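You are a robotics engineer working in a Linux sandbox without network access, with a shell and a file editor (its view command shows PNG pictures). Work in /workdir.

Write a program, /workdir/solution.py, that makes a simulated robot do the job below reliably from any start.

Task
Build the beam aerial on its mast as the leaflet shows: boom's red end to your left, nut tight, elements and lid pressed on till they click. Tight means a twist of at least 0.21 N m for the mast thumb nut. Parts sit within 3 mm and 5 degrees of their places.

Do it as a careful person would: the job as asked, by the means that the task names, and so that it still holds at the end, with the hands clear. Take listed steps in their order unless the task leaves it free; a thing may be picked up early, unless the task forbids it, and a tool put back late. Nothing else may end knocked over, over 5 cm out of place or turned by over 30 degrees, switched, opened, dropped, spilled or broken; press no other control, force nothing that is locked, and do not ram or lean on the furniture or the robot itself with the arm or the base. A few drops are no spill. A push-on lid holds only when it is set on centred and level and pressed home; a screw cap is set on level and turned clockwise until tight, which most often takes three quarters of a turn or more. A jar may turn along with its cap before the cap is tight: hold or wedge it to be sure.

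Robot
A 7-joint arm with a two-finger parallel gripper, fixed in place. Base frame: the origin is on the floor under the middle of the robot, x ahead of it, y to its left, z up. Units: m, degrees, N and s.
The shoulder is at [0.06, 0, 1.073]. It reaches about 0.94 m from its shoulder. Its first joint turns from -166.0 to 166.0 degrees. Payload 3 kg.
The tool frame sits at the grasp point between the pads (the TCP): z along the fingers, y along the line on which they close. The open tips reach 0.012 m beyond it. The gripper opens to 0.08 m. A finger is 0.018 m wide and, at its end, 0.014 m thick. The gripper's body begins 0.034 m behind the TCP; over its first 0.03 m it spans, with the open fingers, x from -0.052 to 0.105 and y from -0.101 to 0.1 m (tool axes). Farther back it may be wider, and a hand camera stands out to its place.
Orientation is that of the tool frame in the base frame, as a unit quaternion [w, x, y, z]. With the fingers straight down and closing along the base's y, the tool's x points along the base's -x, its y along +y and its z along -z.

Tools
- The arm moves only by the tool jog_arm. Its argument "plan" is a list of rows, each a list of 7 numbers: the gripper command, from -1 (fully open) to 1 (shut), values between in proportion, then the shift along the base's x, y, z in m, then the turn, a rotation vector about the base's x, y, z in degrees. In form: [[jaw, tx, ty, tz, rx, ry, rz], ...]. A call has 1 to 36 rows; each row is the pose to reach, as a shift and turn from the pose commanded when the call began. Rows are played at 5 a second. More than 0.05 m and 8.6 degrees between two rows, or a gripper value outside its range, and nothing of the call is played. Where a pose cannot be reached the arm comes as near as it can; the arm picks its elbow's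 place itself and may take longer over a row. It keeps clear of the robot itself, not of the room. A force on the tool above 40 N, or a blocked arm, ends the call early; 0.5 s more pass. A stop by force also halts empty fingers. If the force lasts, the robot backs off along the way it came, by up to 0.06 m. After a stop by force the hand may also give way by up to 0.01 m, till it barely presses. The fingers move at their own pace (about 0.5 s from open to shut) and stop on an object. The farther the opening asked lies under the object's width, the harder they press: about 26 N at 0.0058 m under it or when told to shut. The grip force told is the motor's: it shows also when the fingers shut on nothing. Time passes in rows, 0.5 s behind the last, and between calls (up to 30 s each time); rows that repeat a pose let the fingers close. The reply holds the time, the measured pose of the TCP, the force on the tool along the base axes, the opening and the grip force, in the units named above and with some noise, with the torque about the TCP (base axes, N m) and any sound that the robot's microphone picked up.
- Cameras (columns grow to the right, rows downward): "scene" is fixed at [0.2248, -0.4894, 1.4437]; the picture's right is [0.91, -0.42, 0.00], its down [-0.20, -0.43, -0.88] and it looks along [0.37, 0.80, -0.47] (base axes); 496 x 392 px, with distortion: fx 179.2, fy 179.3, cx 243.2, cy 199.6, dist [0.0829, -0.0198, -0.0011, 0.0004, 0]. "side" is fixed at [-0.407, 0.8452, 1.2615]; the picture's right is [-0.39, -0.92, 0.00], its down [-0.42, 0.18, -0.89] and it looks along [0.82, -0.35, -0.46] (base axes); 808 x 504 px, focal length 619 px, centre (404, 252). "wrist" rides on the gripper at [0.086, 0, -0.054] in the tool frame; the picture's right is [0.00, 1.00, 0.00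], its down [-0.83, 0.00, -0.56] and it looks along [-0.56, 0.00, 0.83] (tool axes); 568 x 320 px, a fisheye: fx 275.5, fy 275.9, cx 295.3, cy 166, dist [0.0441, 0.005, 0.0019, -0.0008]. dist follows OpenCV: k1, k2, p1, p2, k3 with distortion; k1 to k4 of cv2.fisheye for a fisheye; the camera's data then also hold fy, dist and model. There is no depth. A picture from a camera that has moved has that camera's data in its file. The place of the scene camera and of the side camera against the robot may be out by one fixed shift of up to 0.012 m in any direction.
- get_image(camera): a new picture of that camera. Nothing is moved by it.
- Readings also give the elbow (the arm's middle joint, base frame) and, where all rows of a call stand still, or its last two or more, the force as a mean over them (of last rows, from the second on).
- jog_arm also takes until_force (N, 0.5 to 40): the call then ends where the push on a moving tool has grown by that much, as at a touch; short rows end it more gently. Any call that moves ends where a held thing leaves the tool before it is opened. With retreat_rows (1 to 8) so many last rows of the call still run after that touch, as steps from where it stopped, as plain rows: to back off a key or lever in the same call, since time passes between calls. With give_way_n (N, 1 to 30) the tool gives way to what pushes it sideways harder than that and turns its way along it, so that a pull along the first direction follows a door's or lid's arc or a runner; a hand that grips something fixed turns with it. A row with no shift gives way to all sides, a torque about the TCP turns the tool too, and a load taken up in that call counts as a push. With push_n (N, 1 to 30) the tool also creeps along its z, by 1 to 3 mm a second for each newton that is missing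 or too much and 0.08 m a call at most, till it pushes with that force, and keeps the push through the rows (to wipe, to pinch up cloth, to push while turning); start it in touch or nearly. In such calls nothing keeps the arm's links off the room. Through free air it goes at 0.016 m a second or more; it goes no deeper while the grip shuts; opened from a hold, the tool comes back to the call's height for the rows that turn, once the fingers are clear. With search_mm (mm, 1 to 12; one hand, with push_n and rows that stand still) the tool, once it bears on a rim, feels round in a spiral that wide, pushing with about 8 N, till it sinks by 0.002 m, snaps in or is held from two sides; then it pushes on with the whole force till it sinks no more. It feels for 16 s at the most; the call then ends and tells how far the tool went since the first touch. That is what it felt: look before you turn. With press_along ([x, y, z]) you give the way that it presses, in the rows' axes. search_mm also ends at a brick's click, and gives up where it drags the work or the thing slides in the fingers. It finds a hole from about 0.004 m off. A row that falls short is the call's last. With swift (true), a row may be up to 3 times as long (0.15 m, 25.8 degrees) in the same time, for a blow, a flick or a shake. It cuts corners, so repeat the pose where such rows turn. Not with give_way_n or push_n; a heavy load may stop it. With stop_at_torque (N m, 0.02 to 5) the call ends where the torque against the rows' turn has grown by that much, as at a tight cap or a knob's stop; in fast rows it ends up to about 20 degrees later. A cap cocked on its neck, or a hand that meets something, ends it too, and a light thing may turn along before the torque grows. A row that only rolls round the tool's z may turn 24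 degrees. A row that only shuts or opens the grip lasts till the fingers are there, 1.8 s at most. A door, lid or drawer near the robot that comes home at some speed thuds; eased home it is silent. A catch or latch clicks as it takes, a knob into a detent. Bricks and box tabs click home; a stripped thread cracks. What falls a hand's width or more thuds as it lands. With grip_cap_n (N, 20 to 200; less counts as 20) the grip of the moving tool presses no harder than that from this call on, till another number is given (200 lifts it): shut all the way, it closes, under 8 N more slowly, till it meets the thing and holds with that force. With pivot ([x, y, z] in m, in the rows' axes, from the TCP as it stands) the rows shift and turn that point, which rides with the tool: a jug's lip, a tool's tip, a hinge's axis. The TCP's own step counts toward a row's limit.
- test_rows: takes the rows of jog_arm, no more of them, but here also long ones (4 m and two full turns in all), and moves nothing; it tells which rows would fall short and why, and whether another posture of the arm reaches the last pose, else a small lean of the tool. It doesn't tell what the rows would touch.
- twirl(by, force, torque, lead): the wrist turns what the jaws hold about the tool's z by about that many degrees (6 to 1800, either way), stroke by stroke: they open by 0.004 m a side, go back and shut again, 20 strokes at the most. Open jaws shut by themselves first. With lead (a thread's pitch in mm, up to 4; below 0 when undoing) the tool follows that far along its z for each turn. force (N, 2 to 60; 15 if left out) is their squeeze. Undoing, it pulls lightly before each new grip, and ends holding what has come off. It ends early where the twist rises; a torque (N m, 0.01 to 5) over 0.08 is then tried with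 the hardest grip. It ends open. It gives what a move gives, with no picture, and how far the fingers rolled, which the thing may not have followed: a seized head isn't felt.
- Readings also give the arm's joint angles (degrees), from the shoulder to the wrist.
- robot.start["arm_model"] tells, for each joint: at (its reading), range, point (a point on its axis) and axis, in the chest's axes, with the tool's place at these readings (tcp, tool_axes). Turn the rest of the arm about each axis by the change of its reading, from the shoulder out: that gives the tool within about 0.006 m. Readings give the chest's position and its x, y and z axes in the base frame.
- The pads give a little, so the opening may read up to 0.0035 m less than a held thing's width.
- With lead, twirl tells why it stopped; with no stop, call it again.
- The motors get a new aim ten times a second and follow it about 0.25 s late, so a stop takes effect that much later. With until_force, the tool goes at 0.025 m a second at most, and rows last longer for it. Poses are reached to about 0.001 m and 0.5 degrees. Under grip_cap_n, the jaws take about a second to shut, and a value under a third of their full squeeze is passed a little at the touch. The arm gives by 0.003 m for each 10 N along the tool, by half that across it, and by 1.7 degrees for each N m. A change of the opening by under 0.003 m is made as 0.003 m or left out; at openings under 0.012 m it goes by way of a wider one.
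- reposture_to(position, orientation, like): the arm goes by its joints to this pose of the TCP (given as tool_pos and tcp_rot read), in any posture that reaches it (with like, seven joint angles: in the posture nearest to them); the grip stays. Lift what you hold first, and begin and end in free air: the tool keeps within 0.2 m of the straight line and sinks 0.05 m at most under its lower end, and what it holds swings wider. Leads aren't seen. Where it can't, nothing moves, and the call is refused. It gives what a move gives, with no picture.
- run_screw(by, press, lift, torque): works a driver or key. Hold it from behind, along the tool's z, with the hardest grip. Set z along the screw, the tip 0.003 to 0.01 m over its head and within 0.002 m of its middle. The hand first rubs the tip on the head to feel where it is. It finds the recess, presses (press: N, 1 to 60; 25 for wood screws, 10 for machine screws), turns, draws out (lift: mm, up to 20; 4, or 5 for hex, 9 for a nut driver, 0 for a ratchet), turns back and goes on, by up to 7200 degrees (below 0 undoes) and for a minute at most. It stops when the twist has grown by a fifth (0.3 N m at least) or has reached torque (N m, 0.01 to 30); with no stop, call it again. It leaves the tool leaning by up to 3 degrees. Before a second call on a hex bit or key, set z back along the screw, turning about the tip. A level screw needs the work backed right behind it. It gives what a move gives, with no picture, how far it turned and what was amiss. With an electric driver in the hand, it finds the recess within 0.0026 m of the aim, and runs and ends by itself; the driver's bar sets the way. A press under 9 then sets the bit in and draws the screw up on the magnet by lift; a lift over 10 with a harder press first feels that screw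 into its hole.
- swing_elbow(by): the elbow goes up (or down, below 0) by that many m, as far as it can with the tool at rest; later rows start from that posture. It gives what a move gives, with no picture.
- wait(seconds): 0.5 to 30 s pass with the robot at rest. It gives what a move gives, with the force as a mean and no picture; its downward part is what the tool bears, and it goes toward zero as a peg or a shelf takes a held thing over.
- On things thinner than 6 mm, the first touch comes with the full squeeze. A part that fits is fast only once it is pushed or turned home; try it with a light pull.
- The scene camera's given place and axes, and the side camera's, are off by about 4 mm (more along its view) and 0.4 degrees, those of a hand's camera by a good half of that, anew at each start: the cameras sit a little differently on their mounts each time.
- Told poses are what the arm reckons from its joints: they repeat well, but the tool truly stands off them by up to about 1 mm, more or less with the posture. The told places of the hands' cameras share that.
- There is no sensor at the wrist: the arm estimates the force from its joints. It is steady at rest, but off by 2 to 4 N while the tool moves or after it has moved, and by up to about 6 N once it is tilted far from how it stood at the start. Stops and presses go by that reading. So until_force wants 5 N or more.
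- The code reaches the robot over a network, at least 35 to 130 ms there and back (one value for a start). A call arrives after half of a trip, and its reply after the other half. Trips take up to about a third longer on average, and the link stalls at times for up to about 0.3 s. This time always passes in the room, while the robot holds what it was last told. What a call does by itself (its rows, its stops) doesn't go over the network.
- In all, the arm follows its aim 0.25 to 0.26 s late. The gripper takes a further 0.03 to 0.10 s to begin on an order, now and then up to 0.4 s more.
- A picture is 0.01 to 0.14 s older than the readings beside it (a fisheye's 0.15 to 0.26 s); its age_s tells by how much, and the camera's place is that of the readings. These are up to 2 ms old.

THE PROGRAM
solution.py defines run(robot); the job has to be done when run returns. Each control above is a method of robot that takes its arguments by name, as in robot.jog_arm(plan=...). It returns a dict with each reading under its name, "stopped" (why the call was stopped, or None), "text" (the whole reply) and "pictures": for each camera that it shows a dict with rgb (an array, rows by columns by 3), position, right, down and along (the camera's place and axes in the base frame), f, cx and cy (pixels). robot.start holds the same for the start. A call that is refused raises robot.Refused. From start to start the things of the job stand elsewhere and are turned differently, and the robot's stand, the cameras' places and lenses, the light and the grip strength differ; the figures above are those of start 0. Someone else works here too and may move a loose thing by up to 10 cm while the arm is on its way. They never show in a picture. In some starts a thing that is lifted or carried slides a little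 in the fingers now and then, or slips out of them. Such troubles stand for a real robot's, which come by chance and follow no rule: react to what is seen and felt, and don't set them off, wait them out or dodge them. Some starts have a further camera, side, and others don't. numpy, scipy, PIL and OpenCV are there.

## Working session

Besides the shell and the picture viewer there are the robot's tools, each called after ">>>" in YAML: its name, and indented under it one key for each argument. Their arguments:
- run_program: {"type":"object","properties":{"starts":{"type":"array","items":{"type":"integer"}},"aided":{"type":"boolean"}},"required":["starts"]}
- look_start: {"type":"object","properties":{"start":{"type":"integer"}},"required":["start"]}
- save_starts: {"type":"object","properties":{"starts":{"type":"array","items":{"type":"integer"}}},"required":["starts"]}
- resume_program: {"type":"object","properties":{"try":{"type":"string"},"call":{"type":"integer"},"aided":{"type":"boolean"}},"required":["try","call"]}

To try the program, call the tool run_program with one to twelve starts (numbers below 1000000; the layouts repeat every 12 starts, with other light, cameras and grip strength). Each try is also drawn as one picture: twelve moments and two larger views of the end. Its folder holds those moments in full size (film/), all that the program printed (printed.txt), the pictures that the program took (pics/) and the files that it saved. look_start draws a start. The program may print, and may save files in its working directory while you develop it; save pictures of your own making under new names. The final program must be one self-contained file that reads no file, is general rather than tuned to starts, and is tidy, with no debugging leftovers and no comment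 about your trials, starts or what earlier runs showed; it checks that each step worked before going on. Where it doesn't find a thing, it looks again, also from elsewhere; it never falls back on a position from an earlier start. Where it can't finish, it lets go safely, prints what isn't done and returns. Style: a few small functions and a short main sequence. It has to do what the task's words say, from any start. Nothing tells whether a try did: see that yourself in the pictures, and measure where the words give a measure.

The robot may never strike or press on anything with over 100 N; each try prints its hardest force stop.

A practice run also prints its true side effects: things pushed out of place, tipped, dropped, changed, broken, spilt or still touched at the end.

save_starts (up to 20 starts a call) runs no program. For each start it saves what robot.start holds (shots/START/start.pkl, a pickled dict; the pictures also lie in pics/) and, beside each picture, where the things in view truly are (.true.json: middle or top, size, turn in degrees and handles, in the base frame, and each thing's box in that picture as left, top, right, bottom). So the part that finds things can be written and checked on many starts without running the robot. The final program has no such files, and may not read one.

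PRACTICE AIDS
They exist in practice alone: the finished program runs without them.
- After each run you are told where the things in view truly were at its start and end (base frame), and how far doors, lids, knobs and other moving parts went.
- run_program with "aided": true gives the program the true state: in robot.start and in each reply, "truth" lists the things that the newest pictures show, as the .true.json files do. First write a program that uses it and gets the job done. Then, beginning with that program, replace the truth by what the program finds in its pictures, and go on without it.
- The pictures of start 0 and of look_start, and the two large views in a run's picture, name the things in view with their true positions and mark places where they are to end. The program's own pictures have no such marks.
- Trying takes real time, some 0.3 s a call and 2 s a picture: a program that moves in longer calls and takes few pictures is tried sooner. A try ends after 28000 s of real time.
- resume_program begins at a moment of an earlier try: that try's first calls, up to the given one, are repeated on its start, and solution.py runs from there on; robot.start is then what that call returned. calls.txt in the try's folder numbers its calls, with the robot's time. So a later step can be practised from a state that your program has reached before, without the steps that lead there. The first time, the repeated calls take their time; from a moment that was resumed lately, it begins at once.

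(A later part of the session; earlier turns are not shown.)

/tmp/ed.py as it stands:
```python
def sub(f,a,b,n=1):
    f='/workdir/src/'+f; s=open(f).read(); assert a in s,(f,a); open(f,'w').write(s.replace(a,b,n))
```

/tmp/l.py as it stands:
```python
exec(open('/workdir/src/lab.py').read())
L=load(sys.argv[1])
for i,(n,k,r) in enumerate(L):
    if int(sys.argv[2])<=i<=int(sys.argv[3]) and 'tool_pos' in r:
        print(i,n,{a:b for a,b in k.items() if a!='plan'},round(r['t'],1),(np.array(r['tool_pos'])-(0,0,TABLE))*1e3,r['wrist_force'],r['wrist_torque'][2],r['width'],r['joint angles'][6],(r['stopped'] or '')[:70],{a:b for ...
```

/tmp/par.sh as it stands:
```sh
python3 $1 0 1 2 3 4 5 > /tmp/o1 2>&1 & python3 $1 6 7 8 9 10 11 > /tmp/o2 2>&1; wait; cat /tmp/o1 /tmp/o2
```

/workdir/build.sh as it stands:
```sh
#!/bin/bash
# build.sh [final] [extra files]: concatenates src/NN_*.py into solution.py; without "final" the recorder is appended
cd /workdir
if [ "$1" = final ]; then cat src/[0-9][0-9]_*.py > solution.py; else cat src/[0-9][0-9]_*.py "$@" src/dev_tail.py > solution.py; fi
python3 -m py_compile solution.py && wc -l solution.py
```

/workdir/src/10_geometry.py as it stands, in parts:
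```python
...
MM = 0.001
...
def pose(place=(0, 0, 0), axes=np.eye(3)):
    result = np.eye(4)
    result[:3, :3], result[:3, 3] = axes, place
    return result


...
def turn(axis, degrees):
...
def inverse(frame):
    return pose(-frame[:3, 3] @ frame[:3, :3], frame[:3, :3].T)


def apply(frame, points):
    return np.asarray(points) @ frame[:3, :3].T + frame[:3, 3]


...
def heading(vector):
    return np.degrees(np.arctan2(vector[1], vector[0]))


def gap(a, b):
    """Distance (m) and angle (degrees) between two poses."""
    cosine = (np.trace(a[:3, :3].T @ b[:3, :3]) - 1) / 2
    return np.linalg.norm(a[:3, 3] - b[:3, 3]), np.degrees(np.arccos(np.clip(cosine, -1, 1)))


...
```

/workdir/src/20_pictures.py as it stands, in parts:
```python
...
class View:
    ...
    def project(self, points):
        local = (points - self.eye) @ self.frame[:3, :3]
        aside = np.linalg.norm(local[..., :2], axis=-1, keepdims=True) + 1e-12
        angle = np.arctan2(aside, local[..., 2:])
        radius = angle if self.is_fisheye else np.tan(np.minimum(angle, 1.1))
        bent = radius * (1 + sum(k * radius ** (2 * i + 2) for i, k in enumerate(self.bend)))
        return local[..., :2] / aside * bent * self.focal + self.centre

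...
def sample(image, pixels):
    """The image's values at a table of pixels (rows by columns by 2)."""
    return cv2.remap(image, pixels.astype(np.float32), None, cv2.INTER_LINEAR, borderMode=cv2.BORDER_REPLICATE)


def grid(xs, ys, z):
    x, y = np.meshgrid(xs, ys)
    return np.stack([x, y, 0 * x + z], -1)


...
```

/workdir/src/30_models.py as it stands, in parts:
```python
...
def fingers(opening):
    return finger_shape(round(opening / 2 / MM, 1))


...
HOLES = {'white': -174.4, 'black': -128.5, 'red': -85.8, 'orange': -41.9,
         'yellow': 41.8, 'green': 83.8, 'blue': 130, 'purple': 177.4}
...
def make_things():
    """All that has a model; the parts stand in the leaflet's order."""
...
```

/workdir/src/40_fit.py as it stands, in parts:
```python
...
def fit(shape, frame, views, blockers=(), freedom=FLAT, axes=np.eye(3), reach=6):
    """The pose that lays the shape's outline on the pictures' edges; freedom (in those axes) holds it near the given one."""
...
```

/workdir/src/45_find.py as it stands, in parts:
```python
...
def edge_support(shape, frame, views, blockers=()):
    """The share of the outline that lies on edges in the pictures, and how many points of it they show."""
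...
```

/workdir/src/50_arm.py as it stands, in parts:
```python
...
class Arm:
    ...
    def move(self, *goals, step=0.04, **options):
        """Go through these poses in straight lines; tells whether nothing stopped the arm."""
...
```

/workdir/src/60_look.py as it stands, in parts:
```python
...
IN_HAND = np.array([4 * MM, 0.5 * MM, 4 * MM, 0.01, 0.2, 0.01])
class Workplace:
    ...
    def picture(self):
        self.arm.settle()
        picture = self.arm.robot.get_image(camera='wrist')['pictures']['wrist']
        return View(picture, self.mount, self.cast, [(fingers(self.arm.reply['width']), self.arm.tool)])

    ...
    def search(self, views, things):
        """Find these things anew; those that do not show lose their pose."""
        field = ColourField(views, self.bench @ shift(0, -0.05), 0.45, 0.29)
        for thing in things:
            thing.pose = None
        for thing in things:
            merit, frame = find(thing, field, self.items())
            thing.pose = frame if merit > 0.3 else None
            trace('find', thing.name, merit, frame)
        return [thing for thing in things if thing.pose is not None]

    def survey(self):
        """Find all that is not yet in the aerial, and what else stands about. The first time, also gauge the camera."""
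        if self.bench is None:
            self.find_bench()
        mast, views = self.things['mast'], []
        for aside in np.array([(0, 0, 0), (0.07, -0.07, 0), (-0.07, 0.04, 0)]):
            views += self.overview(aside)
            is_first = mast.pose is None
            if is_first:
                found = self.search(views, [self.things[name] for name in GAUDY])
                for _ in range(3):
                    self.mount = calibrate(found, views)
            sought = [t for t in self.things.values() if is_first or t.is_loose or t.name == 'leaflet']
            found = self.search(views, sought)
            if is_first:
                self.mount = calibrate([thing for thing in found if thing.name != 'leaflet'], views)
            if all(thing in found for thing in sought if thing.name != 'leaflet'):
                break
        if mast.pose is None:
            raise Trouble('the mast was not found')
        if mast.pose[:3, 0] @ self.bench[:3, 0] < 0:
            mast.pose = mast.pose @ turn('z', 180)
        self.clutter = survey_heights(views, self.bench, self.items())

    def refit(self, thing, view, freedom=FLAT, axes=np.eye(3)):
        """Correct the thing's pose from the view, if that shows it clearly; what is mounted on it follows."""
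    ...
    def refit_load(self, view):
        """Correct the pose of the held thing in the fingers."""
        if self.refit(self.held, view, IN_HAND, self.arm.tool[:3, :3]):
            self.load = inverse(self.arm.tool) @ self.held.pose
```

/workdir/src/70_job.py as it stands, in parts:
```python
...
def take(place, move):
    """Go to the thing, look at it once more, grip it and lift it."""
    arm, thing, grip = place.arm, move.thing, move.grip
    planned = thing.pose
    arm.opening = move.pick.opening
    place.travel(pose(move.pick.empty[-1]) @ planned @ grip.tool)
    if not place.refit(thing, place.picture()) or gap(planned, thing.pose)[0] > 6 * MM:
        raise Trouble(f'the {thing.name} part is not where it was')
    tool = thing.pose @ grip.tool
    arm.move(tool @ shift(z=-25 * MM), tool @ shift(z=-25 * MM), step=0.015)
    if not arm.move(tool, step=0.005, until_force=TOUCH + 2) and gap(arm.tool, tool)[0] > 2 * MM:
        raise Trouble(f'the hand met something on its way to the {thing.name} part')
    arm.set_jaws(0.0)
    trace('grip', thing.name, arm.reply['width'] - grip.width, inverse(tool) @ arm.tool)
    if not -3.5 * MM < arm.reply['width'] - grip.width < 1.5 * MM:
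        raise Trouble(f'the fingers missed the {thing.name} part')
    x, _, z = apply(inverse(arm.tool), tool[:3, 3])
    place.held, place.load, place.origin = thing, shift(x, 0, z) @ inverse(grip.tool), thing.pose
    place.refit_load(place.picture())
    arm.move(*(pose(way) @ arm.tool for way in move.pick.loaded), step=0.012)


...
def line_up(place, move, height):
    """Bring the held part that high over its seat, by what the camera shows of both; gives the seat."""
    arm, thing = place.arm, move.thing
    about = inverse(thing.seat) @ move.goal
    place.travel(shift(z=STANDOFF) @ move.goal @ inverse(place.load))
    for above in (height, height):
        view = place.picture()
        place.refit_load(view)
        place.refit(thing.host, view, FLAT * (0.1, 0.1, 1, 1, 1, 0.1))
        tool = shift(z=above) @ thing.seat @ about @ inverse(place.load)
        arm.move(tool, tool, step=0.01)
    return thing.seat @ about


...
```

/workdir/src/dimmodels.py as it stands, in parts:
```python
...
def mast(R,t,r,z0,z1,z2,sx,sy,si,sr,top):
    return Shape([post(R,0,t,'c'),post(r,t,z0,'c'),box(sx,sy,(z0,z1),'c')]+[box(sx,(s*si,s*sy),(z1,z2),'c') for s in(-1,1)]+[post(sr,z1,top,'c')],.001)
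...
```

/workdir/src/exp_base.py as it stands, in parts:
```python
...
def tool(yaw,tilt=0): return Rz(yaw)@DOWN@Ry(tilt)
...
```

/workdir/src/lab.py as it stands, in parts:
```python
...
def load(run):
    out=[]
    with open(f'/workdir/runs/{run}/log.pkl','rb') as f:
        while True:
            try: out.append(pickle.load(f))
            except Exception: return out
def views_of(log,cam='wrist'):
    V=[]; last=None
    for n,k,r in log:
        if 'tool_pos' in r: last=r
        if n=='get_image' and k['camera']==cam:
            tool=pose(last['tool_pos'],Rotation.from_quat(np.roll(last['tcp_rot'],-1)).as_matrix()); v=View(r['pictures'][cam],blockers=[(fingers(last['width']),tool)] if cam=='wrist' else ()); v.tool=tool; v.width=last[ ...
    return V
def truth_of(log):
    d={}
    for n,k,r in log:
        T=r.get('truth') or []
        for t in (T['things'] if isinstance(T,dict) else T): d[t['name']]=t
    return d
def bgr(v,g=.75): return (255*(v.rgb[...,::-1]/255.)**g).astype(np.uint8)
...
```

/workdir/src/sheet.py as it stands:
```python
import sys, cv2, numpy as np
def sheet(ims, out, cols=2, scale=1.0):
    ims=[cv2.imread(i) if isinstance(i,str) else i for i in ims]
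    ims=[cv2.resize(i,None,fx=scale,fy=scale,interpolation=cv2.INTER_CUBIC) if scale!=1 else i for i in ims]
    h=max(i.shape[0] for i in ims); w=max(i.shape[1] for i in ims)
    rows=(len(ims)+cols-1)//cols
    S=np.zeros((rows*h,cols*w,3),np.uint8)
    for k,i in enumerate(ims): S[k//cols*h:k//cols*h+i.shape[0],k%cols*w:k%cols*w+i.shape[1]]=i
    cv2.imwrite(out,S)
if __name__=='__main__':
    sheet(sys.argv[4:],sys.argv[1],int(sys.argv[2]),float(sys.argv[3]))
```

```bash
cd /workdir && grep -v " find [^l]" runs/012_start11/trace.txt | grep -v "find lid" | cut -c1-150
```

```text
24 35 find leaflet 0.65 [562.9 589.6 740.9][  0.    0.  -28.2]
24 35 move boom MOUNT 0 lean 0 0 w15 a216 open 29 29 cost 0.1 0.0
28 74 refit boom 0.60 236.00 [0.7 0.2 0. ][ 0.   0.  -0.1]
31 78 grip boom -0.1mm [-0.7 -0.2  0.3][-0.2  0.2  0.2]
33 79 refit boom 0.72 120.60 [-0.7 -0.1  0.7][ 0.   0.5 -0. ]
37 86 refit boom 0.66 118.60 [-0.4  0.4 -0.4][-0.1 -1.1 -0.2]
37 86 refit mast 0.90 69.00 [-0.1 -0.1  0. ][ 0. -0. -0.]
40 88 refit boom 0.72 118.60 [ 0.3  0.1 -1.6][-0.  -2.  -0.1]
40 88 refit mast 0.72 119.00 [ 0.2  0.1 -0. ][-0.   0.  -0.2]
42 91 boom 27.3mm [-1.2, -0.8, -0.1]
42 91 TROUBLE the boom did not go down over the stud
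46 99 refit boom 0.66 116.60 [ 1.4 -0.7 -2.6][ 0.2 -1.1  0.1]
48 103 down boom False [ 1.   0.4 -0.2][0. 0. 0.]
74 141 find leaflet 0.65 [600.7 628.1 740.9][  0.    0.  -20.2]
74 141 move boom MOUNT 0 lean 0 0 w15 a216 open 29 29 cost 0.1 0.0
78 179 refit boom 0.60 237.00 [0.5 0.4 0. ][-0.  -0.  -0.1]
81 184 grip boom -0.1mm [-0.2 -0.1  0. ][-0.2 -0.2  0.3]
83 185 refit boom 0.72 120.60 [-0.9 -0.1  0.9][ 0.   0.7 -0. ]
87 191 refit boom 0.65 120.60 [ 0.2  0.5 -0.4][-0.2  0.3 -0.1]
87 191 refit mast 0.92 66.60 [-0.2 -0.1  0. ][ 0.  0. -0.]
90 194 refit boom 0.74 119.60 [-0.5 -0.2  0.3][ 0.1 -0.6  0.1]
90 194 refit mast 0.78 111.60 [ 0.3 -0.2 -0. ][ 0.   0.  -1.3]
92 196 boom 26.6mm [-1.5, -1.4, -0.3]
92 196 TROUBLE the boom did not go down over the stud
96 204 refit boom 0.69 122.60 [ 1.7 -0.6 -0.9][0.2 0.2 0.1]
98 207 down boom False [ 0.2 -0.2 -0.2][0. 0. 0.]
124 246 find leaflet 0.65 [592.  631.2 740.9][  0.    0.  -20.2]
124 246 move boom MOUNT 0 lean 0 0 w15 a216 open 29 29 cost 0.1 0.0
128 285 refit boom 0.59 237.00 [0.2 0.2 0. ][-0.  -0.  -0.2]
131 289 grip boom -0.1mm [ 0.5 -0.2 -0.2][-0.2 -0.2  0.1]
133 290 refit boom 0.74 123.60 [-0.5  0.   0.9][-0.   0.5 -0.1]
137 296 refit boom 0.63 120.60 [ 0.3  0.4 -0.3][-0.1  0.4 -0.1]
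137 296 refit mast 0.93 66.60 [-0.3  0.1  0. ][ 0. -0. -0.]
140 299 refit boom 0.73 120.60 [0.1 0.  0.1][-0.  -0.1  0. ]
140 299 refit mast 0.74 112.00 [ 0.1 -0.  -0. ][-0.   0.  -0.1]
142 303 boom 14.1mm [-1.9, -2.7, -1.4]
142 303 TROUBLE the boom did not go down over the stud
146 310 refit boom 0.68 121.60 [ 1.  -0.3 -1.2][ 0.1 -1.2 -0.1]
148 313 down boom False [-0.1  0.   0.3][0. 0. 0.]
174 351 find leaflet 0.67 [601.1 628.8 740.9][  0.   0. -20.]
```

View /workdir/runs/012_start11/film.png

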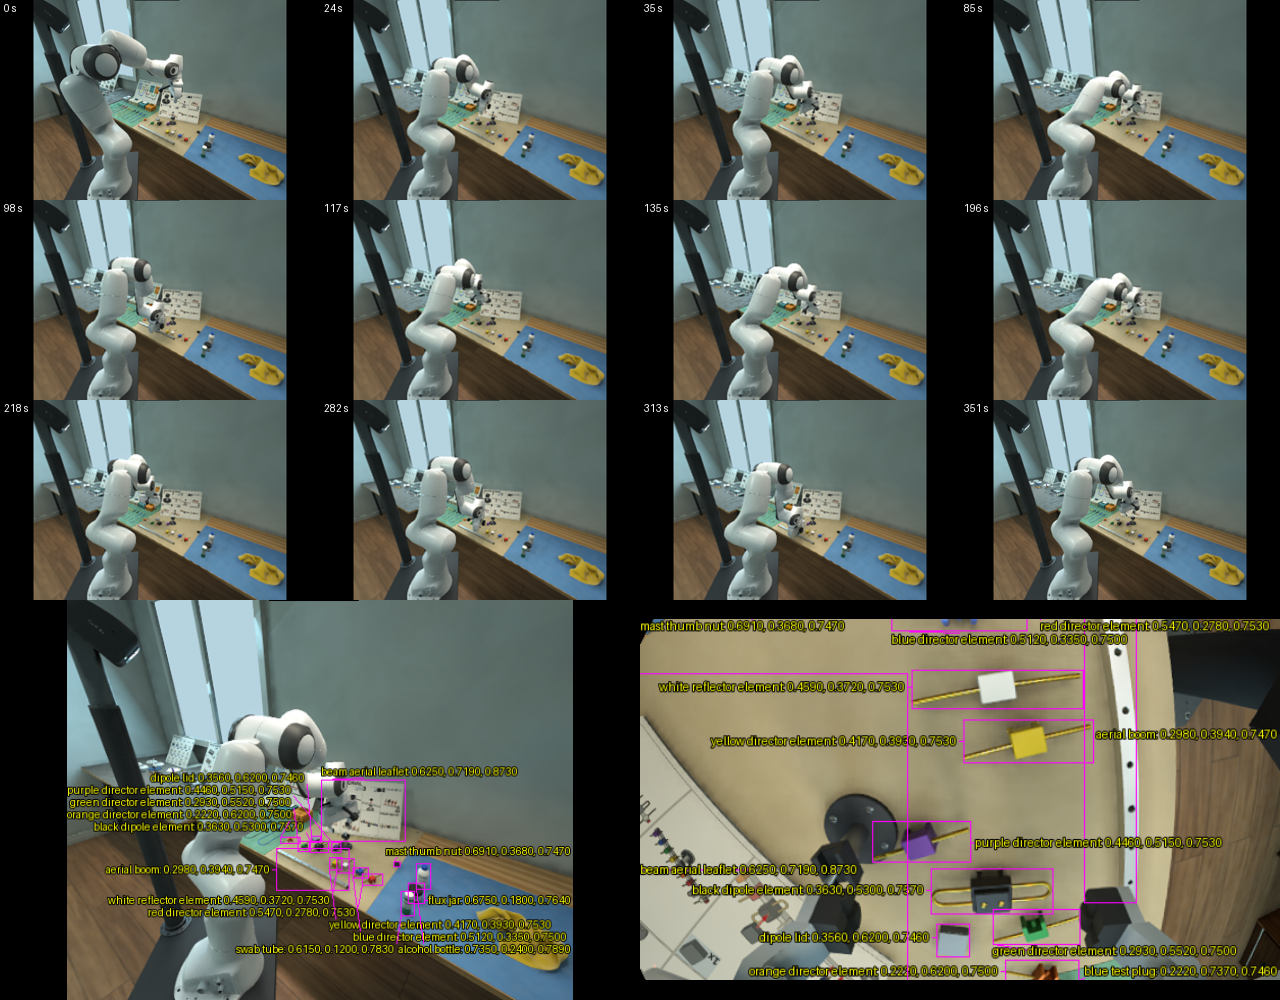

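```bash
cd /workdir && export OMP_NUM_THREADS=1 OPENBLAS_NUM_THREADS=1 && cat > /tmp/t.py <<'E'
exec(open('/workdir/src/lab.py').read())
# print changes of true places over a run
L=load(sys.argv[1]); last={}
for i,(n,k,r) in enumerate(L):
    T=r.get('truth') or []
    for t in (T['things'] if isinstance(T,dict) else T):
        if len(sys.argv)>2 and not any(a in t['name'] for a in sys.argv[2:]): continue
        c=np.array(t['centre']); o=last.get(t['name'])
        if o is None and len(sys.argv)>2 or o is not None and np.linalg.norm(c-o)>.0025: print(i,t['name'],c,t.get('yaw'),t.get('tilt'))
        last[t['name']]=c
E
python3 /tmp/t.py 012_start11 leaflet; python3 /tmp/l.py 012_start11 35 43 | cut -c1-170; python3 - <<'E'
exec(open('/workdir/src/lab.py').read())
L=load('012_start11'); st=pickle.load(open('runs/012_start11/state24.pkl','rb')); M=st[3]; print(M[:3,3]*1e3)
V=views_of(L); ims=[]
for v in V[8:12]:
    v.frame=v.told@M; ims.append(bgr(v))
cv2.imwrite('/tmp/x.png',np.vstack([np.hstack(ims[:2]),np.hstack(ims[2:])]))
E
```

```text
1 beam aerial leaflet [0.6   0.676 0.873] -28.0 0
35 beam aerial leaflet [0.622 0.711 0.873] -22.0 0
38 beam aerial leaflet [0.623 0.715 0.873] -21.0 0
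35 jog_arm {} 85.1 [524.5 558.3 117.4] [-1.1, -0.9, 0.0] -0.11 0.0149 17.9  {"joints allow a turn about the tool's z of": [120.0, -250.0]}
36 wait {'seconds': 0.5} 86.2 [524.5 558.4 116.4] [-1.3, -0.8, -0.5] -0.09 0.0149 17.9  {}
38 jog_arm {} 87.5 [524.6 557.3 102.5] [-1.4, -1.1, -0.8] -0.13 0.0149 17.6  {"joints allow a turn about the tool's z of": [120.0, -250.0]}
39 wait {'seconds': 0.5} 88.5 [524.6 557.2 102.6] [-1.4, -1.3, -0.8] -0.13 0.0149 17.6  {}
41 jog_arm {} 89.7 [524.3 557.5 102.7] [-1.0, -1.5, -1.6] -0.17 0.0149 17.3  {"joints allow a turn about the tool's z of": [120.0, -250.0]}
42 jog_arm {'until_force': 7} 91.0 [524.8 558.   99.5] [-1.2, -0.8, -0.1] 0.05 0.0149 17.3 stopped in row 4: the force on the tool changed by as much as was aske {"joints
43 jog_arm {'until_force': 15} 93.6 [524.7 558.2 144. ] [0.0, -1.2, -2.2] -0.24 0.0149 17.2  {"joints allow a turn about the tool's z of": [110.0, -250.0]}
[ 1.409  0.993 -0.075]
```

View /tmp/x.png

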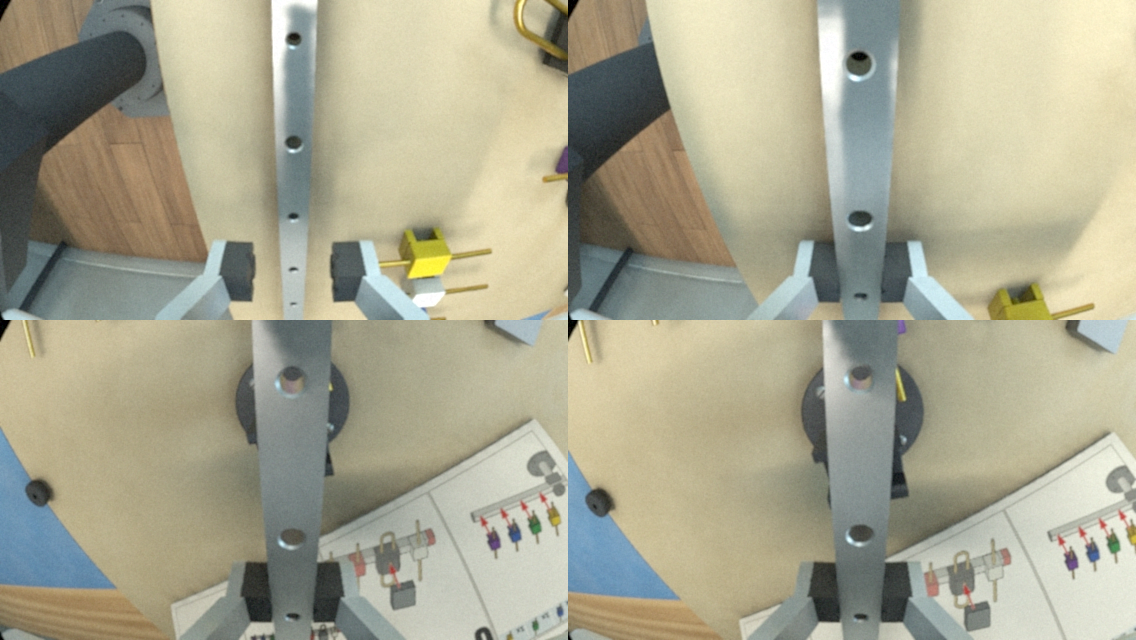

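```bash
cd /workdir && export OMP_NUM_THREADS=1 OPENBLAS_NUM_THREADS=1 && cat > /tmp/m.py <<'E'
exec(open('/workdir/src/lab.py').read())
things=make_things()
for i in map(int,sys.argv[1:]):
    L=load(f'009_start{i}'); V=views_of(L)
    bench,M,cast,P,H=pickle.load(open(f'v/world{i}.pkl','rb'))
    for v in V: v.frame=v.told@M
    items=[(things[n].shape,T) for n,T in P.items()]; sh=things['mast'].shape; out=[]
    for d in (0,-6,6,90):
        F=pose(P['mast'][:3,3],bench[:3,:3])@turn('z',d)
        F=fit(sh,F,V,items); out.append((round(heading(F[:3,0]),1),round(edge_support(sh,F,V,items)[0],2)))
    T=truth_of(L); lf=T.get('beam aerial leaflet')
    print(i,round(heading(bench[:3,0])),[(float(a),float(b)) for a,b in out], apply(inverse(P['leaflet']),lf['centre'])*1e3 if lf else '', lf and lf['size'])
E
bash /tmp/par.sh /tmp/m.py
```

```text
0 -46 [(-45.0, 0.75), (-45.1, 0.75), (-45.0, 0.75), (35.5, 0.59)] [  1.587  93.067 132.061] [0.42, 0.193, 0.265]
1 -46 [(-44.9, 0.73), (-44.9, 0.73), (-44.8, 0.73), (37.4, 0.58)] [  1.852  92.861 132.061] [0.42, 0.193, 0.265]
2 -46 [(-44.7, 0.67), (-44.8, 0.67), (-44.7, 0.67), (37.7, 0.53)] [ -0.622  92.779 132.061] [0.42, 0.193, 0.265]
3 -44 [(-44.8, 0.75), (-44.9, 0.75), (-44.8, 0.75), (44.4, 0.57)] [ -1.866  92.231 132.061] [0.42, 0.193, 0.265]
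4 -44 [(-45.3, 0.72), (-45.3, 0.72), (-45.2, 0.72), (45.0, 0.56)] [ -3.847  90.628 132.061] [0.42, 0.193, 0.265]
5 -46 [(-44.9, 0.71), (-44.9, 0.71), (-44.8, 0.71), (37.1, 0.56)] [ -0.369  94.033 132.061] [0.42, 0.193, 0.265]
6 -48 [(-44.9, 0.73), (-45.0, 0.73), (-44.8, 0.73), (35.6, 0.58)] [  0.203  93.07  132.061] [0.42, 0.193, 0.265]
7 0 [(0.4, 0.66), (0.3, 0.66), (0.5, 0.66), (84.5, 0.54)] [  2.102  93.149 132.061] [0.42, 0.193, 0.265]
8 -90 [(-89.9, 0.74), (-90.0, 0.74), (-89.9, 0.74), (-5.5, 0.57)] [  0.747  92.988 132.061] [0.42, 0.193, 0.265]
9 -44 [(-45.2, 0.72), (-45.2, 0.72), (-45.1, 0.72), (43.5, 0.57)] [  0.046  93.478 132.061] [0.42, 0.193, 0.265]
10 -44 [(-44.7, 0.68), (-44.8, 0.68), (-44.6, 0.67), (43.6, 0.53)] [  2.935  91.63  132.061] [0.42, 0.193, 0.265]
11 -44 [(-44.7, 0.66), (-44.8, 0.66), (-44.6, 0.66), (43.8, 0.53)] [  0.611  93.834 132.061] [0.42, 0.193, 0.265]
```

```bash
cd /workdir && python3 - <<'E'
exec(open('/tmp/ed.py').read())
sub('60_look.py','''            thing.pose = frame if merit > 0.3 else None
''','''            if merit > 0.3 and thing.name == 'mast':
                frame = fit(thing.shape, pose(frame[:3, 3], self.bench[:3, :3]), views, self.items())
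            thing.pose = frame if merit > 0.3 else None
''')
sub('60_look.py','''        if mast.pose[:3, 0] @ self.bench[:3, 0] < 0:
            mast.pose = mast.pose @ turn('z', 180)
''','')
sub('60_look.py','''        """Correct the pose of the held thing in the fingers."""
        if self.refit(self.held, view, IN_HAND, self.arm.tool[:3, :3]):
            self.load = inverse(self.arm.tool) @ self.held.pose
''','''        """If the held thing has slid in the fingers, take note of where it is now."""
        if self.refit(self.held, view, IN_HAND, self.arm.tool[:3, :3]):
            load = inverse(self.arm.tool) @ self.held.pose
            slide, swing = gap(load, self.load)
            if slide > 2 * MM or swing > 3:
                self.load = load
''')
sub('70_job.py','''    place.refit_load(place.picture())
    arm.move(*(pose(way)''','''    view = place.picture()
    if place.refit(thing, view):
        place.load = inverse(arm.tool) @ thing.pose
    place.refit_load(view)
    arm.move(*(pose(way)''')
sub('70_job.py','FLAT * (0.1, 0.1, 1, 1, 1, 0.1)','FLAT * (0.1, 0.1, 1, 1, 1, 0.02)')
E
./build.sh
```

```text
1291 solution.py
```

>>> run_program:
  starts: [11]
  aided: true

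```text
start 11: the program ran to its end; ended at 852 s after 427 calls; force stops 0; side effects: none; picture: runs/013_start11/film.png
truly, at the start (base frame, m): aerial boom middle [0.3, 0.393, 0.747], turned -45.0 degrees; mast thumb nut middle [0.691, 0.368, 0.747], turned 30.0 degrees; white reflector element middle [0.459, 0.372, 0.753], turned -49.0 degrees; black dipole element middle [0.363, 0.53, 0.757], turned -55.0 degrees; red director element middle [0.547, 0.278, 0.753], turned -67.0 degrees; orange director element middle [0.222, 0.62, 0.75], turned 100.0 degrees; yellow director element middle [0.417, 0.393, 0.753], turned -44.0 degrees; green director element middle [0.293, 0.552, 0.75], turned 140.0 degrees; blue director element middle [0.512, 0.335, 0.75], turned -56.0 degrees; purple director element middle [0.446, 0.515, 0.753], turned -40.0 degrees; dipole lid middle [0.356, 0.62, 0.746], turned -158.0 degrees; swab tube middle [0.615, 0.12, 0.783], turned -35.0 degrees; flux jar middle [0.675, 0.18, 0.764], turned -35.0 degrees
truly, at the end (base frame, m): aerial boom middle [0.496, 0.544, 0.807], turned -45.0 degrees; mast thumb nut middle [0.499, 0.541, 0.822], turned 157.0 degrees; white reflector element middle [0.372, 0.666, 0.817], turned -45.0 degrees; black dipole element middle [0.405, 0.634, 0.821], turned -45.0 degrees; red director element middle [0.437, 0.602, 0.817], turned -45.0 degrees; orange director element middle [0.469, 0.571, 0.817], turned 136.0 degrees; yellow director element middle [0.528, 0.512, 0.817], turned -45.0 degrees; green director element middle [0.561, 0.479, 0.817], turned -45.0 degrees; blue director element middle [0.594, 0.447, 0.817], turned -44.0 degrees; purple director element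 middle [0.627, 0.415, 0.817], turned 135.0 degrees; dipole lid middle [0.405, 0.634, 0.836], turned 136.0 degrees; beam aerial leaflet middle [0.6, 0.676, 0.873], turned -28.0 degrees; blue test plug middle [0.222, 0.737, 0.746], turned -45.0 degrees; blue test plug middle [0.186, 0.774, 0.746], turned -45.0 degrees; blue test lead middle [0.119, 0.67, 0.743]; black test plug middle [0.148, 0.811, 0.746], turned -45.0 degrees
the nut did not come tight
```

```bash
cd /workdir; grep -v " find " runs/013_start11/trace.txt | cut -c1-170 | grep -v -E "refit|grip" | head -70
```

```text
24 35 move boom MOUNT 0 lean 0 0 w15 a216 open 29 29 cost 0.0 0.0
41 73 boom 0.7mm [-0.8, -1.0, -1.0]
43 75 move nut MOUNT 0 lean 0 0 w27 a80 open 41 41 cost 0.0 0.0
60 101 nut 9.1mm [-0.7, -0.9, 0.9]
63 126 twirl 0.0mm the jaws are shut, and hold nothing [-0.5  0.   6.8][0. 0. 0.]
65 129 twirl 0.0mm the jaws are shut, and hold nothing [-0.5  0.   6.8][0. 0. 0.]
67 132 twirl 0.0mm the jaws are shut, and hold nothing [-0.5  0.   6.8][0. 0. 0.]
69 136 twirl 0.0mm the jaws are shut, and hold nothing [-0.5  0.   6.8][0. 0. 0.]
70 137 TROUBLE the nut did not come tight
96 175 move nut MOUNT 0 lean 0 0 w27 a80 open 41 41 cost 0.0 0.0
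113 204 nut 9.8mm [-1.9, -1.5, 0.1]
114 266 twirl 1080.00 None [-1.8  1.4  6.3][0. 0. 0.]
116 326 twirl 930.00 None [-1.8  1.   3.5][0. 0. 0.]
118 370 twirl 363.00 the twist at the wrist rose to the torque asked for [-1.6  2.   3. ][0. 0. 0.]
120 372 move lid rest 0 lean 20 20 w38 a131 open 52 52 cost 1.9 0.0
134 396 down lid True [-0.2  0.8  0.1][0. 0. 0.]
138 399 move white MOUNT 0 lean 0 0 w20 a198 open 30 34 cost 0.0 1.6
155 423 touch white 11.4mm [0.1, -1.1, -1.1] 0
156 430 search 1.1mm t: 430.2
tool_pos: [0.3712, 0.6655, 0.832]
tcp_rot: [0.012, -0.385, 0.923, 0.006]
wrist_force: [0.1, 0.7, -0.5]
mean force: [-0.14, -1.7, 8.5]
wrist_torque: [-0.02, 0.02, -0.17]
width: 0.0192
finger_force: 32.1
joint angles: [55.0, 50.0, 13.2, 80.2, -13.8, 49.8, 27.0]
elbow: [0.2128, 0.2509, 1.214]
joints allow a turn about the tool's z of: [120.0, -250.0]
the tool went since the first touch: [-0.0021, 0.0024, -0.0104]
chest position: [-0.0, 0.0, 1.0729]
chest axes: [[1.0, 0.0, 0.0], [0.0, 1.0, 0.0], [0.0, 0.0, 1.0]]
heard: snap
stopped in row 5: it sank and bears again, or is held from two sides; the commanded pose is now the measured one
157 432 press 0.9mm [-4.9, -10.4, 22.9] t: 432.4
tool_pos: [0.3713, 0.6656, 0.8318]
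tcp_rot: [0.014, -0.384, 0.923, 0.006]
wrist_force: [-4.9, -10.4, 22.9]
wrist_torque: [-0.21, 0.06, -0.18]
width: 0.0192
finger_force: 31.8
joint angles: [55.0, 50.2, 13.1, 80.0, -13.8, 49.8, 27.0]
elbow: [0.2129, 0.252, 1.213]
joints allow a turn about the tool's z of: [120.0, -250.0]
chest position: [-0.0005, -0.0009, 1.073]
chest axes: [[1.0, 0.0, 0.0004], [0.0, 1.0, 0.0008], [-0.0004, -0.0008, 1.0]]
160 436 move purple rest 0 lean 20 20 w20 a255 open 34 34 cost 1.6 0.0
175 463 down purple True [-0.2  0.7 -0.2][0. 0. 0.]
179 467 move black MOUNT 0 lean -15 -15 w31 a171 open 45 37 cost 0.0 1.4
196 489 touch black 8.6mm [-2.0, 0.6, -0.3] 0
197 494 search 0.6mm t: 494.1
tool_pos: [0.4017, 0.631, 0.8329]
tcp_rot: [0.145, -0.38, 0.912, 0.059]
wrist_force: [0.6, 0.2, -0.7]
mean force: [-1.96, -1.3, 6.59]
wrist_torque: [-0.17, 0.03, -0.18]
width: 0.0311
finger_force: 31.9
joint angles: [55.8, 41.7, 5.9, 99.7, -22.3, 22.9, 33.8]
elbow: [0.2061, 0.229, 1.2551]
joints allow a turn about the tool's z of: [130.0, -260.0]
the tool went since the first touch: [-0.0015, 0.0017, -0.0078]
chest position: [0.0, -0.0001, 1.0731]
chest axes: [[1.0, 0.0, 0.0], [0.0, 1.0, 0.0], [0.0, 0.0, 1.0]]
heard: snap
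stopped in row 5: it sank and bears again, or is held from two sides; the commanded pose is now the measured one
198 496 press 0.5mm [-3.6, -9.4, 22.5] 0
201 500 move red MOUNT 0 lean 0 0 w20 a198 open 34 23 cost 0.0 2.2
218 524 touch red 8.1mm [-1.0, -2.6, -1.6] 0
219 528 search 0.3mm t: 528.5
```

View /workdir/runs/013_start11/film.png

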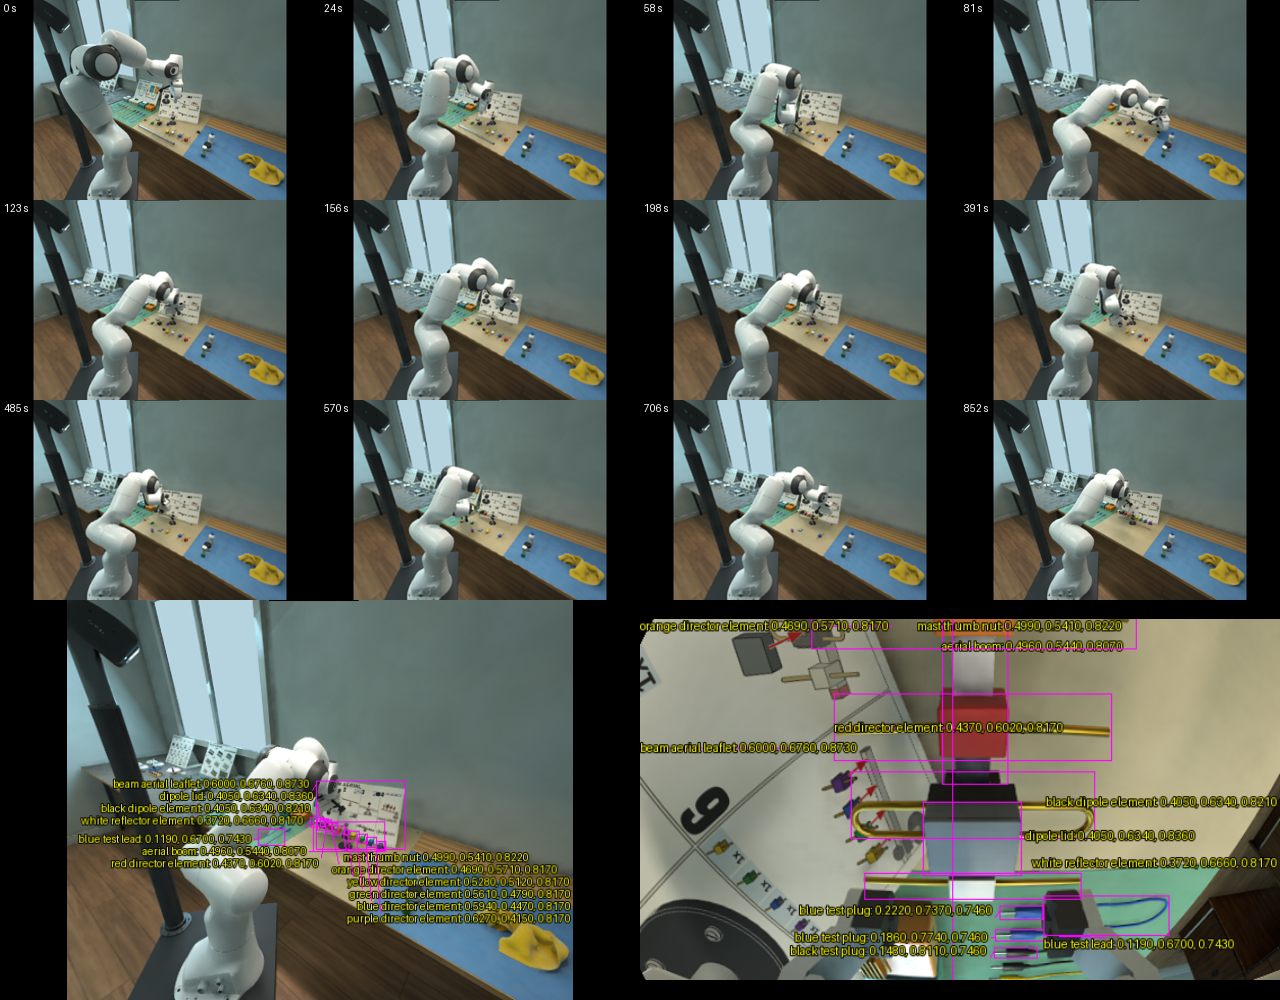

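```bash
cd /workdir && export OMP_NUM_THREADS=1 OPENBLAS_NUM_THREADS=1 && grep -E " touch |search|press|went since|heard|^stopped" runs/013_start11/trace.txt | cut -c1-90 | sed 's/ t: .*//' | tr '\n' '|' | sed 's/|\([0-9]* [0-9]* touch\)/\n\1/g; s/the tool went since the first touch://g; s/stopped in row [0-9]*: //g'; echo; python3 /tmp/l.py 013_start11 59 63 | cut -c1-330; python3 /tmp/t.py 013_start11 nut boom; grep -E "refit (nut|boom)" runs/013_start11/trace.txt | sed -n 5,30p
```

```text
155 423 touch white 11.4mm [0.1, -1.1, -1.1] 0|156 430 search 1.1mm| [-0.0021, 0.0024, -0.0104]|heard: snap|it sank and bears again, or is held from two sides; the commanded pose i|157 432 press 0.9mm [-4.9, -10.4, 22.9]
196 489 touch black 8.6mm [-2.0, 0.6, -0.3] 0|197 494 search 0.6mm| [-0.0015, 0.0017, -0.0078]|heard: snap|it sank and bears again, or is held from two sides; the commanded pose i|198 496 press 0.5mm [-3.6, -9.4, 22.5] 0
218 524 touch red 8.1mm [-1.0, -2.6, -1.6] 0|219 528 search 0.3mm| [0.0011, -0.0015, -0.0078]|heard: snap|it sank and bears again, or is held from two sides; the commanded pose i|220 531 press 0.3mm [-2.0, -4.3, 1.9] 0
277 619 touch orange 1.9mm [-0.5, 0.0, 0.0] 0|278 622 press 0.5mm [-4.6, -6.0, 22.3] 0
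298 646 touch yellow 13.0mm [-0.3, -0.5, -0.9] 0|299 654 search 1.8mm| [-0.0023, -0.002, -0.0113]|heard: snap|it sank and bears again, or is held from two sides; the commanded pose i|300 656 press 1.8mm [0.0, 1.0, 0.6] 0
338 713 touch green 10.7mm [-0.9, -0.9, -0.5] 0|339 717 search 0.6mm| [0.0017, -0.0032, -0.0103]|heard: snap|it sank and bears again, or is held from two sides; the commanded pose i|340 720 press 0.6mm [-2.1, -1.8, 3.4] 0
379 779 touch blue 8.3mm [-1.2, 0.6, 0.2] 0|380 783 search 0.2mm| [0.0019, -0.0006, -0.008]|heard: snap|it sank and bears again, or is held from two sides; the commanded pose i|381 785 press 0.1mm [-2.6, -1.2, 3.3] 0
401 812 touch purple 1.8mm [-2.2, -0.4, -0.8] 0|402 814 press 0.4mm [-11.0, -6.9, 22.1] 0
422 840 touch lid 8.3mm [-0.2, -1.7, 0.3] 0|423 846 search 1.6mm| [-0.0047, 0.0024, -0.0062]|heard: snap|it sank and bears again, or is held from two sides; the commanded pose i|424 848 press 1.5mm [-7.4, -10.6, 24.2] 0|
59 jog_arm {} 98.8 [499.6 536.4 105.5] [-0.9, -0.3, -0.9] -0.05 0.027 -47.8  {"joints allow a turn about the tool's z of": [200.0, -180.0]}
60 jog_arm {'until_force': 7} 100.6 [499.8 536.8 100.3] [-0.7, -0.9, 0.9] -0.03 0.027 -47.8 stopped in row 6: the force on the tool changed by as much as was aske {"joints allow a turn about the tool's z of": [200.0, -180.0], 'stopped in row 6': "the force on the tool changed by as much as was asked; the commanded pose now lies 
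61 twirl {'by': 1080, 'force': 20, 'torque': 0.3, 'lead': 1.0} 122.6 [499.  536.   98.1] [-1.5, -0.7, -0.1] -0.06 0.0 -46.7 the grip shut on nothing {'fingers rolled': 180.0, 'strokes': 2}
62 jog_arm {'until_force': 7} 123.7 [499.5 536.4  98. ] [-1.5, -1.1, 0.4] -0.11 0.0 -46.8 stopped in row 1: the force on the tool changed by as much as was aske {"joints allow a turn about the tool's z of": [200.0, -180.0], 'stopped in row 1': "the force on the tool changed by as much as was asked; the commanded pose now lies on
63 twirl {'by': 1080, 'force': 20, 'torque': 0.3, 'lead': 1.0} 125.8 [499.5 536.5  98. ] [-1.2, -0.9, 0.0] -0.1 0.0 -46.7 the jaws are shut, and hold nothing {'fingers rolled': 0.0, 'strokes': 0}
0 aerial boom [0.3   0.393 0.747] -45.0 0
0 mast thumb nut [0.691 0.368 0.747] 30.0 0
33 aerial boom [0.299 0.392 0.792] -46.0 0
34 aerial boom [0.496 0.545 0.851] -44.0 0
37 aerial boom [0.496 0.544 0.837] -44.0 0
41 aerial boom [0.496 0.544 0.808] -45.0 0
52 mast thumb nut [0.692 0.367 0.793] 30.0 2
53 mast thumb nut [0.497 0.541 0.867] 134.0 2
56 mast thumb nut [0.499 0.539 0.838] 134.0 2
60 mast thumb nut [0.5   0.538 0.833] 134.0 2
61 mast thumb nut [0.392 0.436 0.747] -24.0 0
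105 mast thumb nut [0.391 0.436 0.792] -25.0 0
106 mast thumb nut [0.499 0.542 0.866] 36.0 1
109 mast thumb nut [0.5   0.541 0.838] 36.0 1
113 mast thumb nut [0.5   0.54  0.833] 35.0 1
114 mast thumb nut [0.499 0.541 0.826] 27.0 0
116 mast thumb nut [0.499 0.541 0.823] 176.0 0
39 67 refit boom 0.74 115.60 [ 1.1 -0.1  1. ][ 0.  -0.1  0.1]
46 82 refit nut 0.48 67.60 [ 1.   1.3 -0. ][-0. -0.  1.]
51 88 refit nut 0.49 59.60 [0.8 0.6 0. ][-0.   0.  -2.4]
51 88 refit nut 0.69 58.60 [ 0.6  0.4 -0.7][-1.   1.6  0. ]
55 95 refit nut 0.62 56.80 [ 1.5  1.5 -1.3][-0.9  1.3  0. ]
55 95 refit boom 0.42 187.40 [-0.5  0.7  0. ][-0.   0.  -0.1]
58 98 refit nut 0.79 55.80 [ 1.5  1.3 -0.9][ 0.9 -1.5 -0. ]
58 98 refit boom 0.42 138.20 [-0.  -0.1  0. ][ 0.  -0.   0.2]
99 188 refit nut 0.56 68.20 [-0.3  0.1 -0. ][-0. -0.  0.]
104 193 refit nut 0.54 56.40 [-0.8 -0.3  0. ][-0.  0. -0.]
104 193 refit nut 0.65 56.40 [-0.4  0.8 -0.7][-1.5 -0.8 -0. ]
108 199 refit nut 0.69 56.40 [-1.6  2.3 -1.6][-0.9 -0.5  0. ]
108 199 refit boom 0.53 186.60 [-0.5 -0.4  0. ][-0.  0. -0.]
111 201 refit nut 0.77 56.00 [-0.7  1.1 -0.8][ 1.3  0.7 -0. ]
111 201 refit boom 0.45 147.40 [0.5 0.  0. ][-0.   0.  -0.1]
150 418 refit boom 0.50 286.00 [-0.6  0.6  0. ][0.  0.  0.1]
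153 421 refit boom 0.50 266.60 [-0.2  0.7  0. ][ 0.  -0.   0.1]
191 484 refit boom 0.51 303.00 [-0.1 -0.2  0. ][-0.  0. -0.]
194 486 refit boom 0.50 240.00 [-0.7  0.7  0. ][0. 0. 0.]
213 519 refit boom 0.53 307.80 [-0.1 -0.6  0. ][-0.   0.  -0.1]
216 521 refit boom 0.56 246.00 [-0.4  0.2  0. ][-0.  0.  0.]
272 613 refit boom 0.50 330.20 [ 1.5 -0.6  0. ][0. 0. 0.]
275 616 refit boom 0.59 265.40 [1.2 0.5 0. ][-0. -0. -0.]
293 641 refit boom 0.52 285.80 [-0.3 -0.4  0. ][-0.  0. -0.]
296 644 refit boom 0.55 272.00 [0.4 0.5 0. ][-0. -0. -0.]
333 707 refit boom 0.50 245.40 [-0.2 -0.1  0. ][-0. -0.  0.]
```

```bash
cd /workdir && export OMP_NUM_THREADS=1 OPENBLAS_NUM_THREADS=1 && cat > /tmp/h.py <<'E'
exec(open('/workdir/src/lab.py').read())
rows=[]
for i in range(12):
    L=load(f'009_start{i}'); V=views_of(L)
    bench,M,cast,P,H=pickle.load(open(f'v/world{i}.pkl','rb'))
    pts=apply(P['boom'],grid(np.arange(-215,215,.3)*MM,np.arange(-10,10,.3)*MM,15*MM)); s=0;w=1e-6
    for v in V:
        v.frame=v.told@M; px=v.project(pts); k=(sample(v.open,px)/((pts-v.eye)**2).sum(2)**2)[...,None]; s=s+k*sample(v.rgb,px); w=w+k
    im=(s/w)[...,::-1].astype(np.uint8).copy()
    for x in (0,*HOLES.values(),-202.5,-194,195): cv2.line(im,(int((x+215)/.3),0),(int((x+215)/.3),14),(255,0,255))
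    cv2.putText(im,str(i),(2,40),0,.6,(0,0,0)); rows.append(im)
cv2.imwrite('/tmp/x.png',np.vstack(rows))
E
python3 /tmp/h.py
```

```text
(no output)
```

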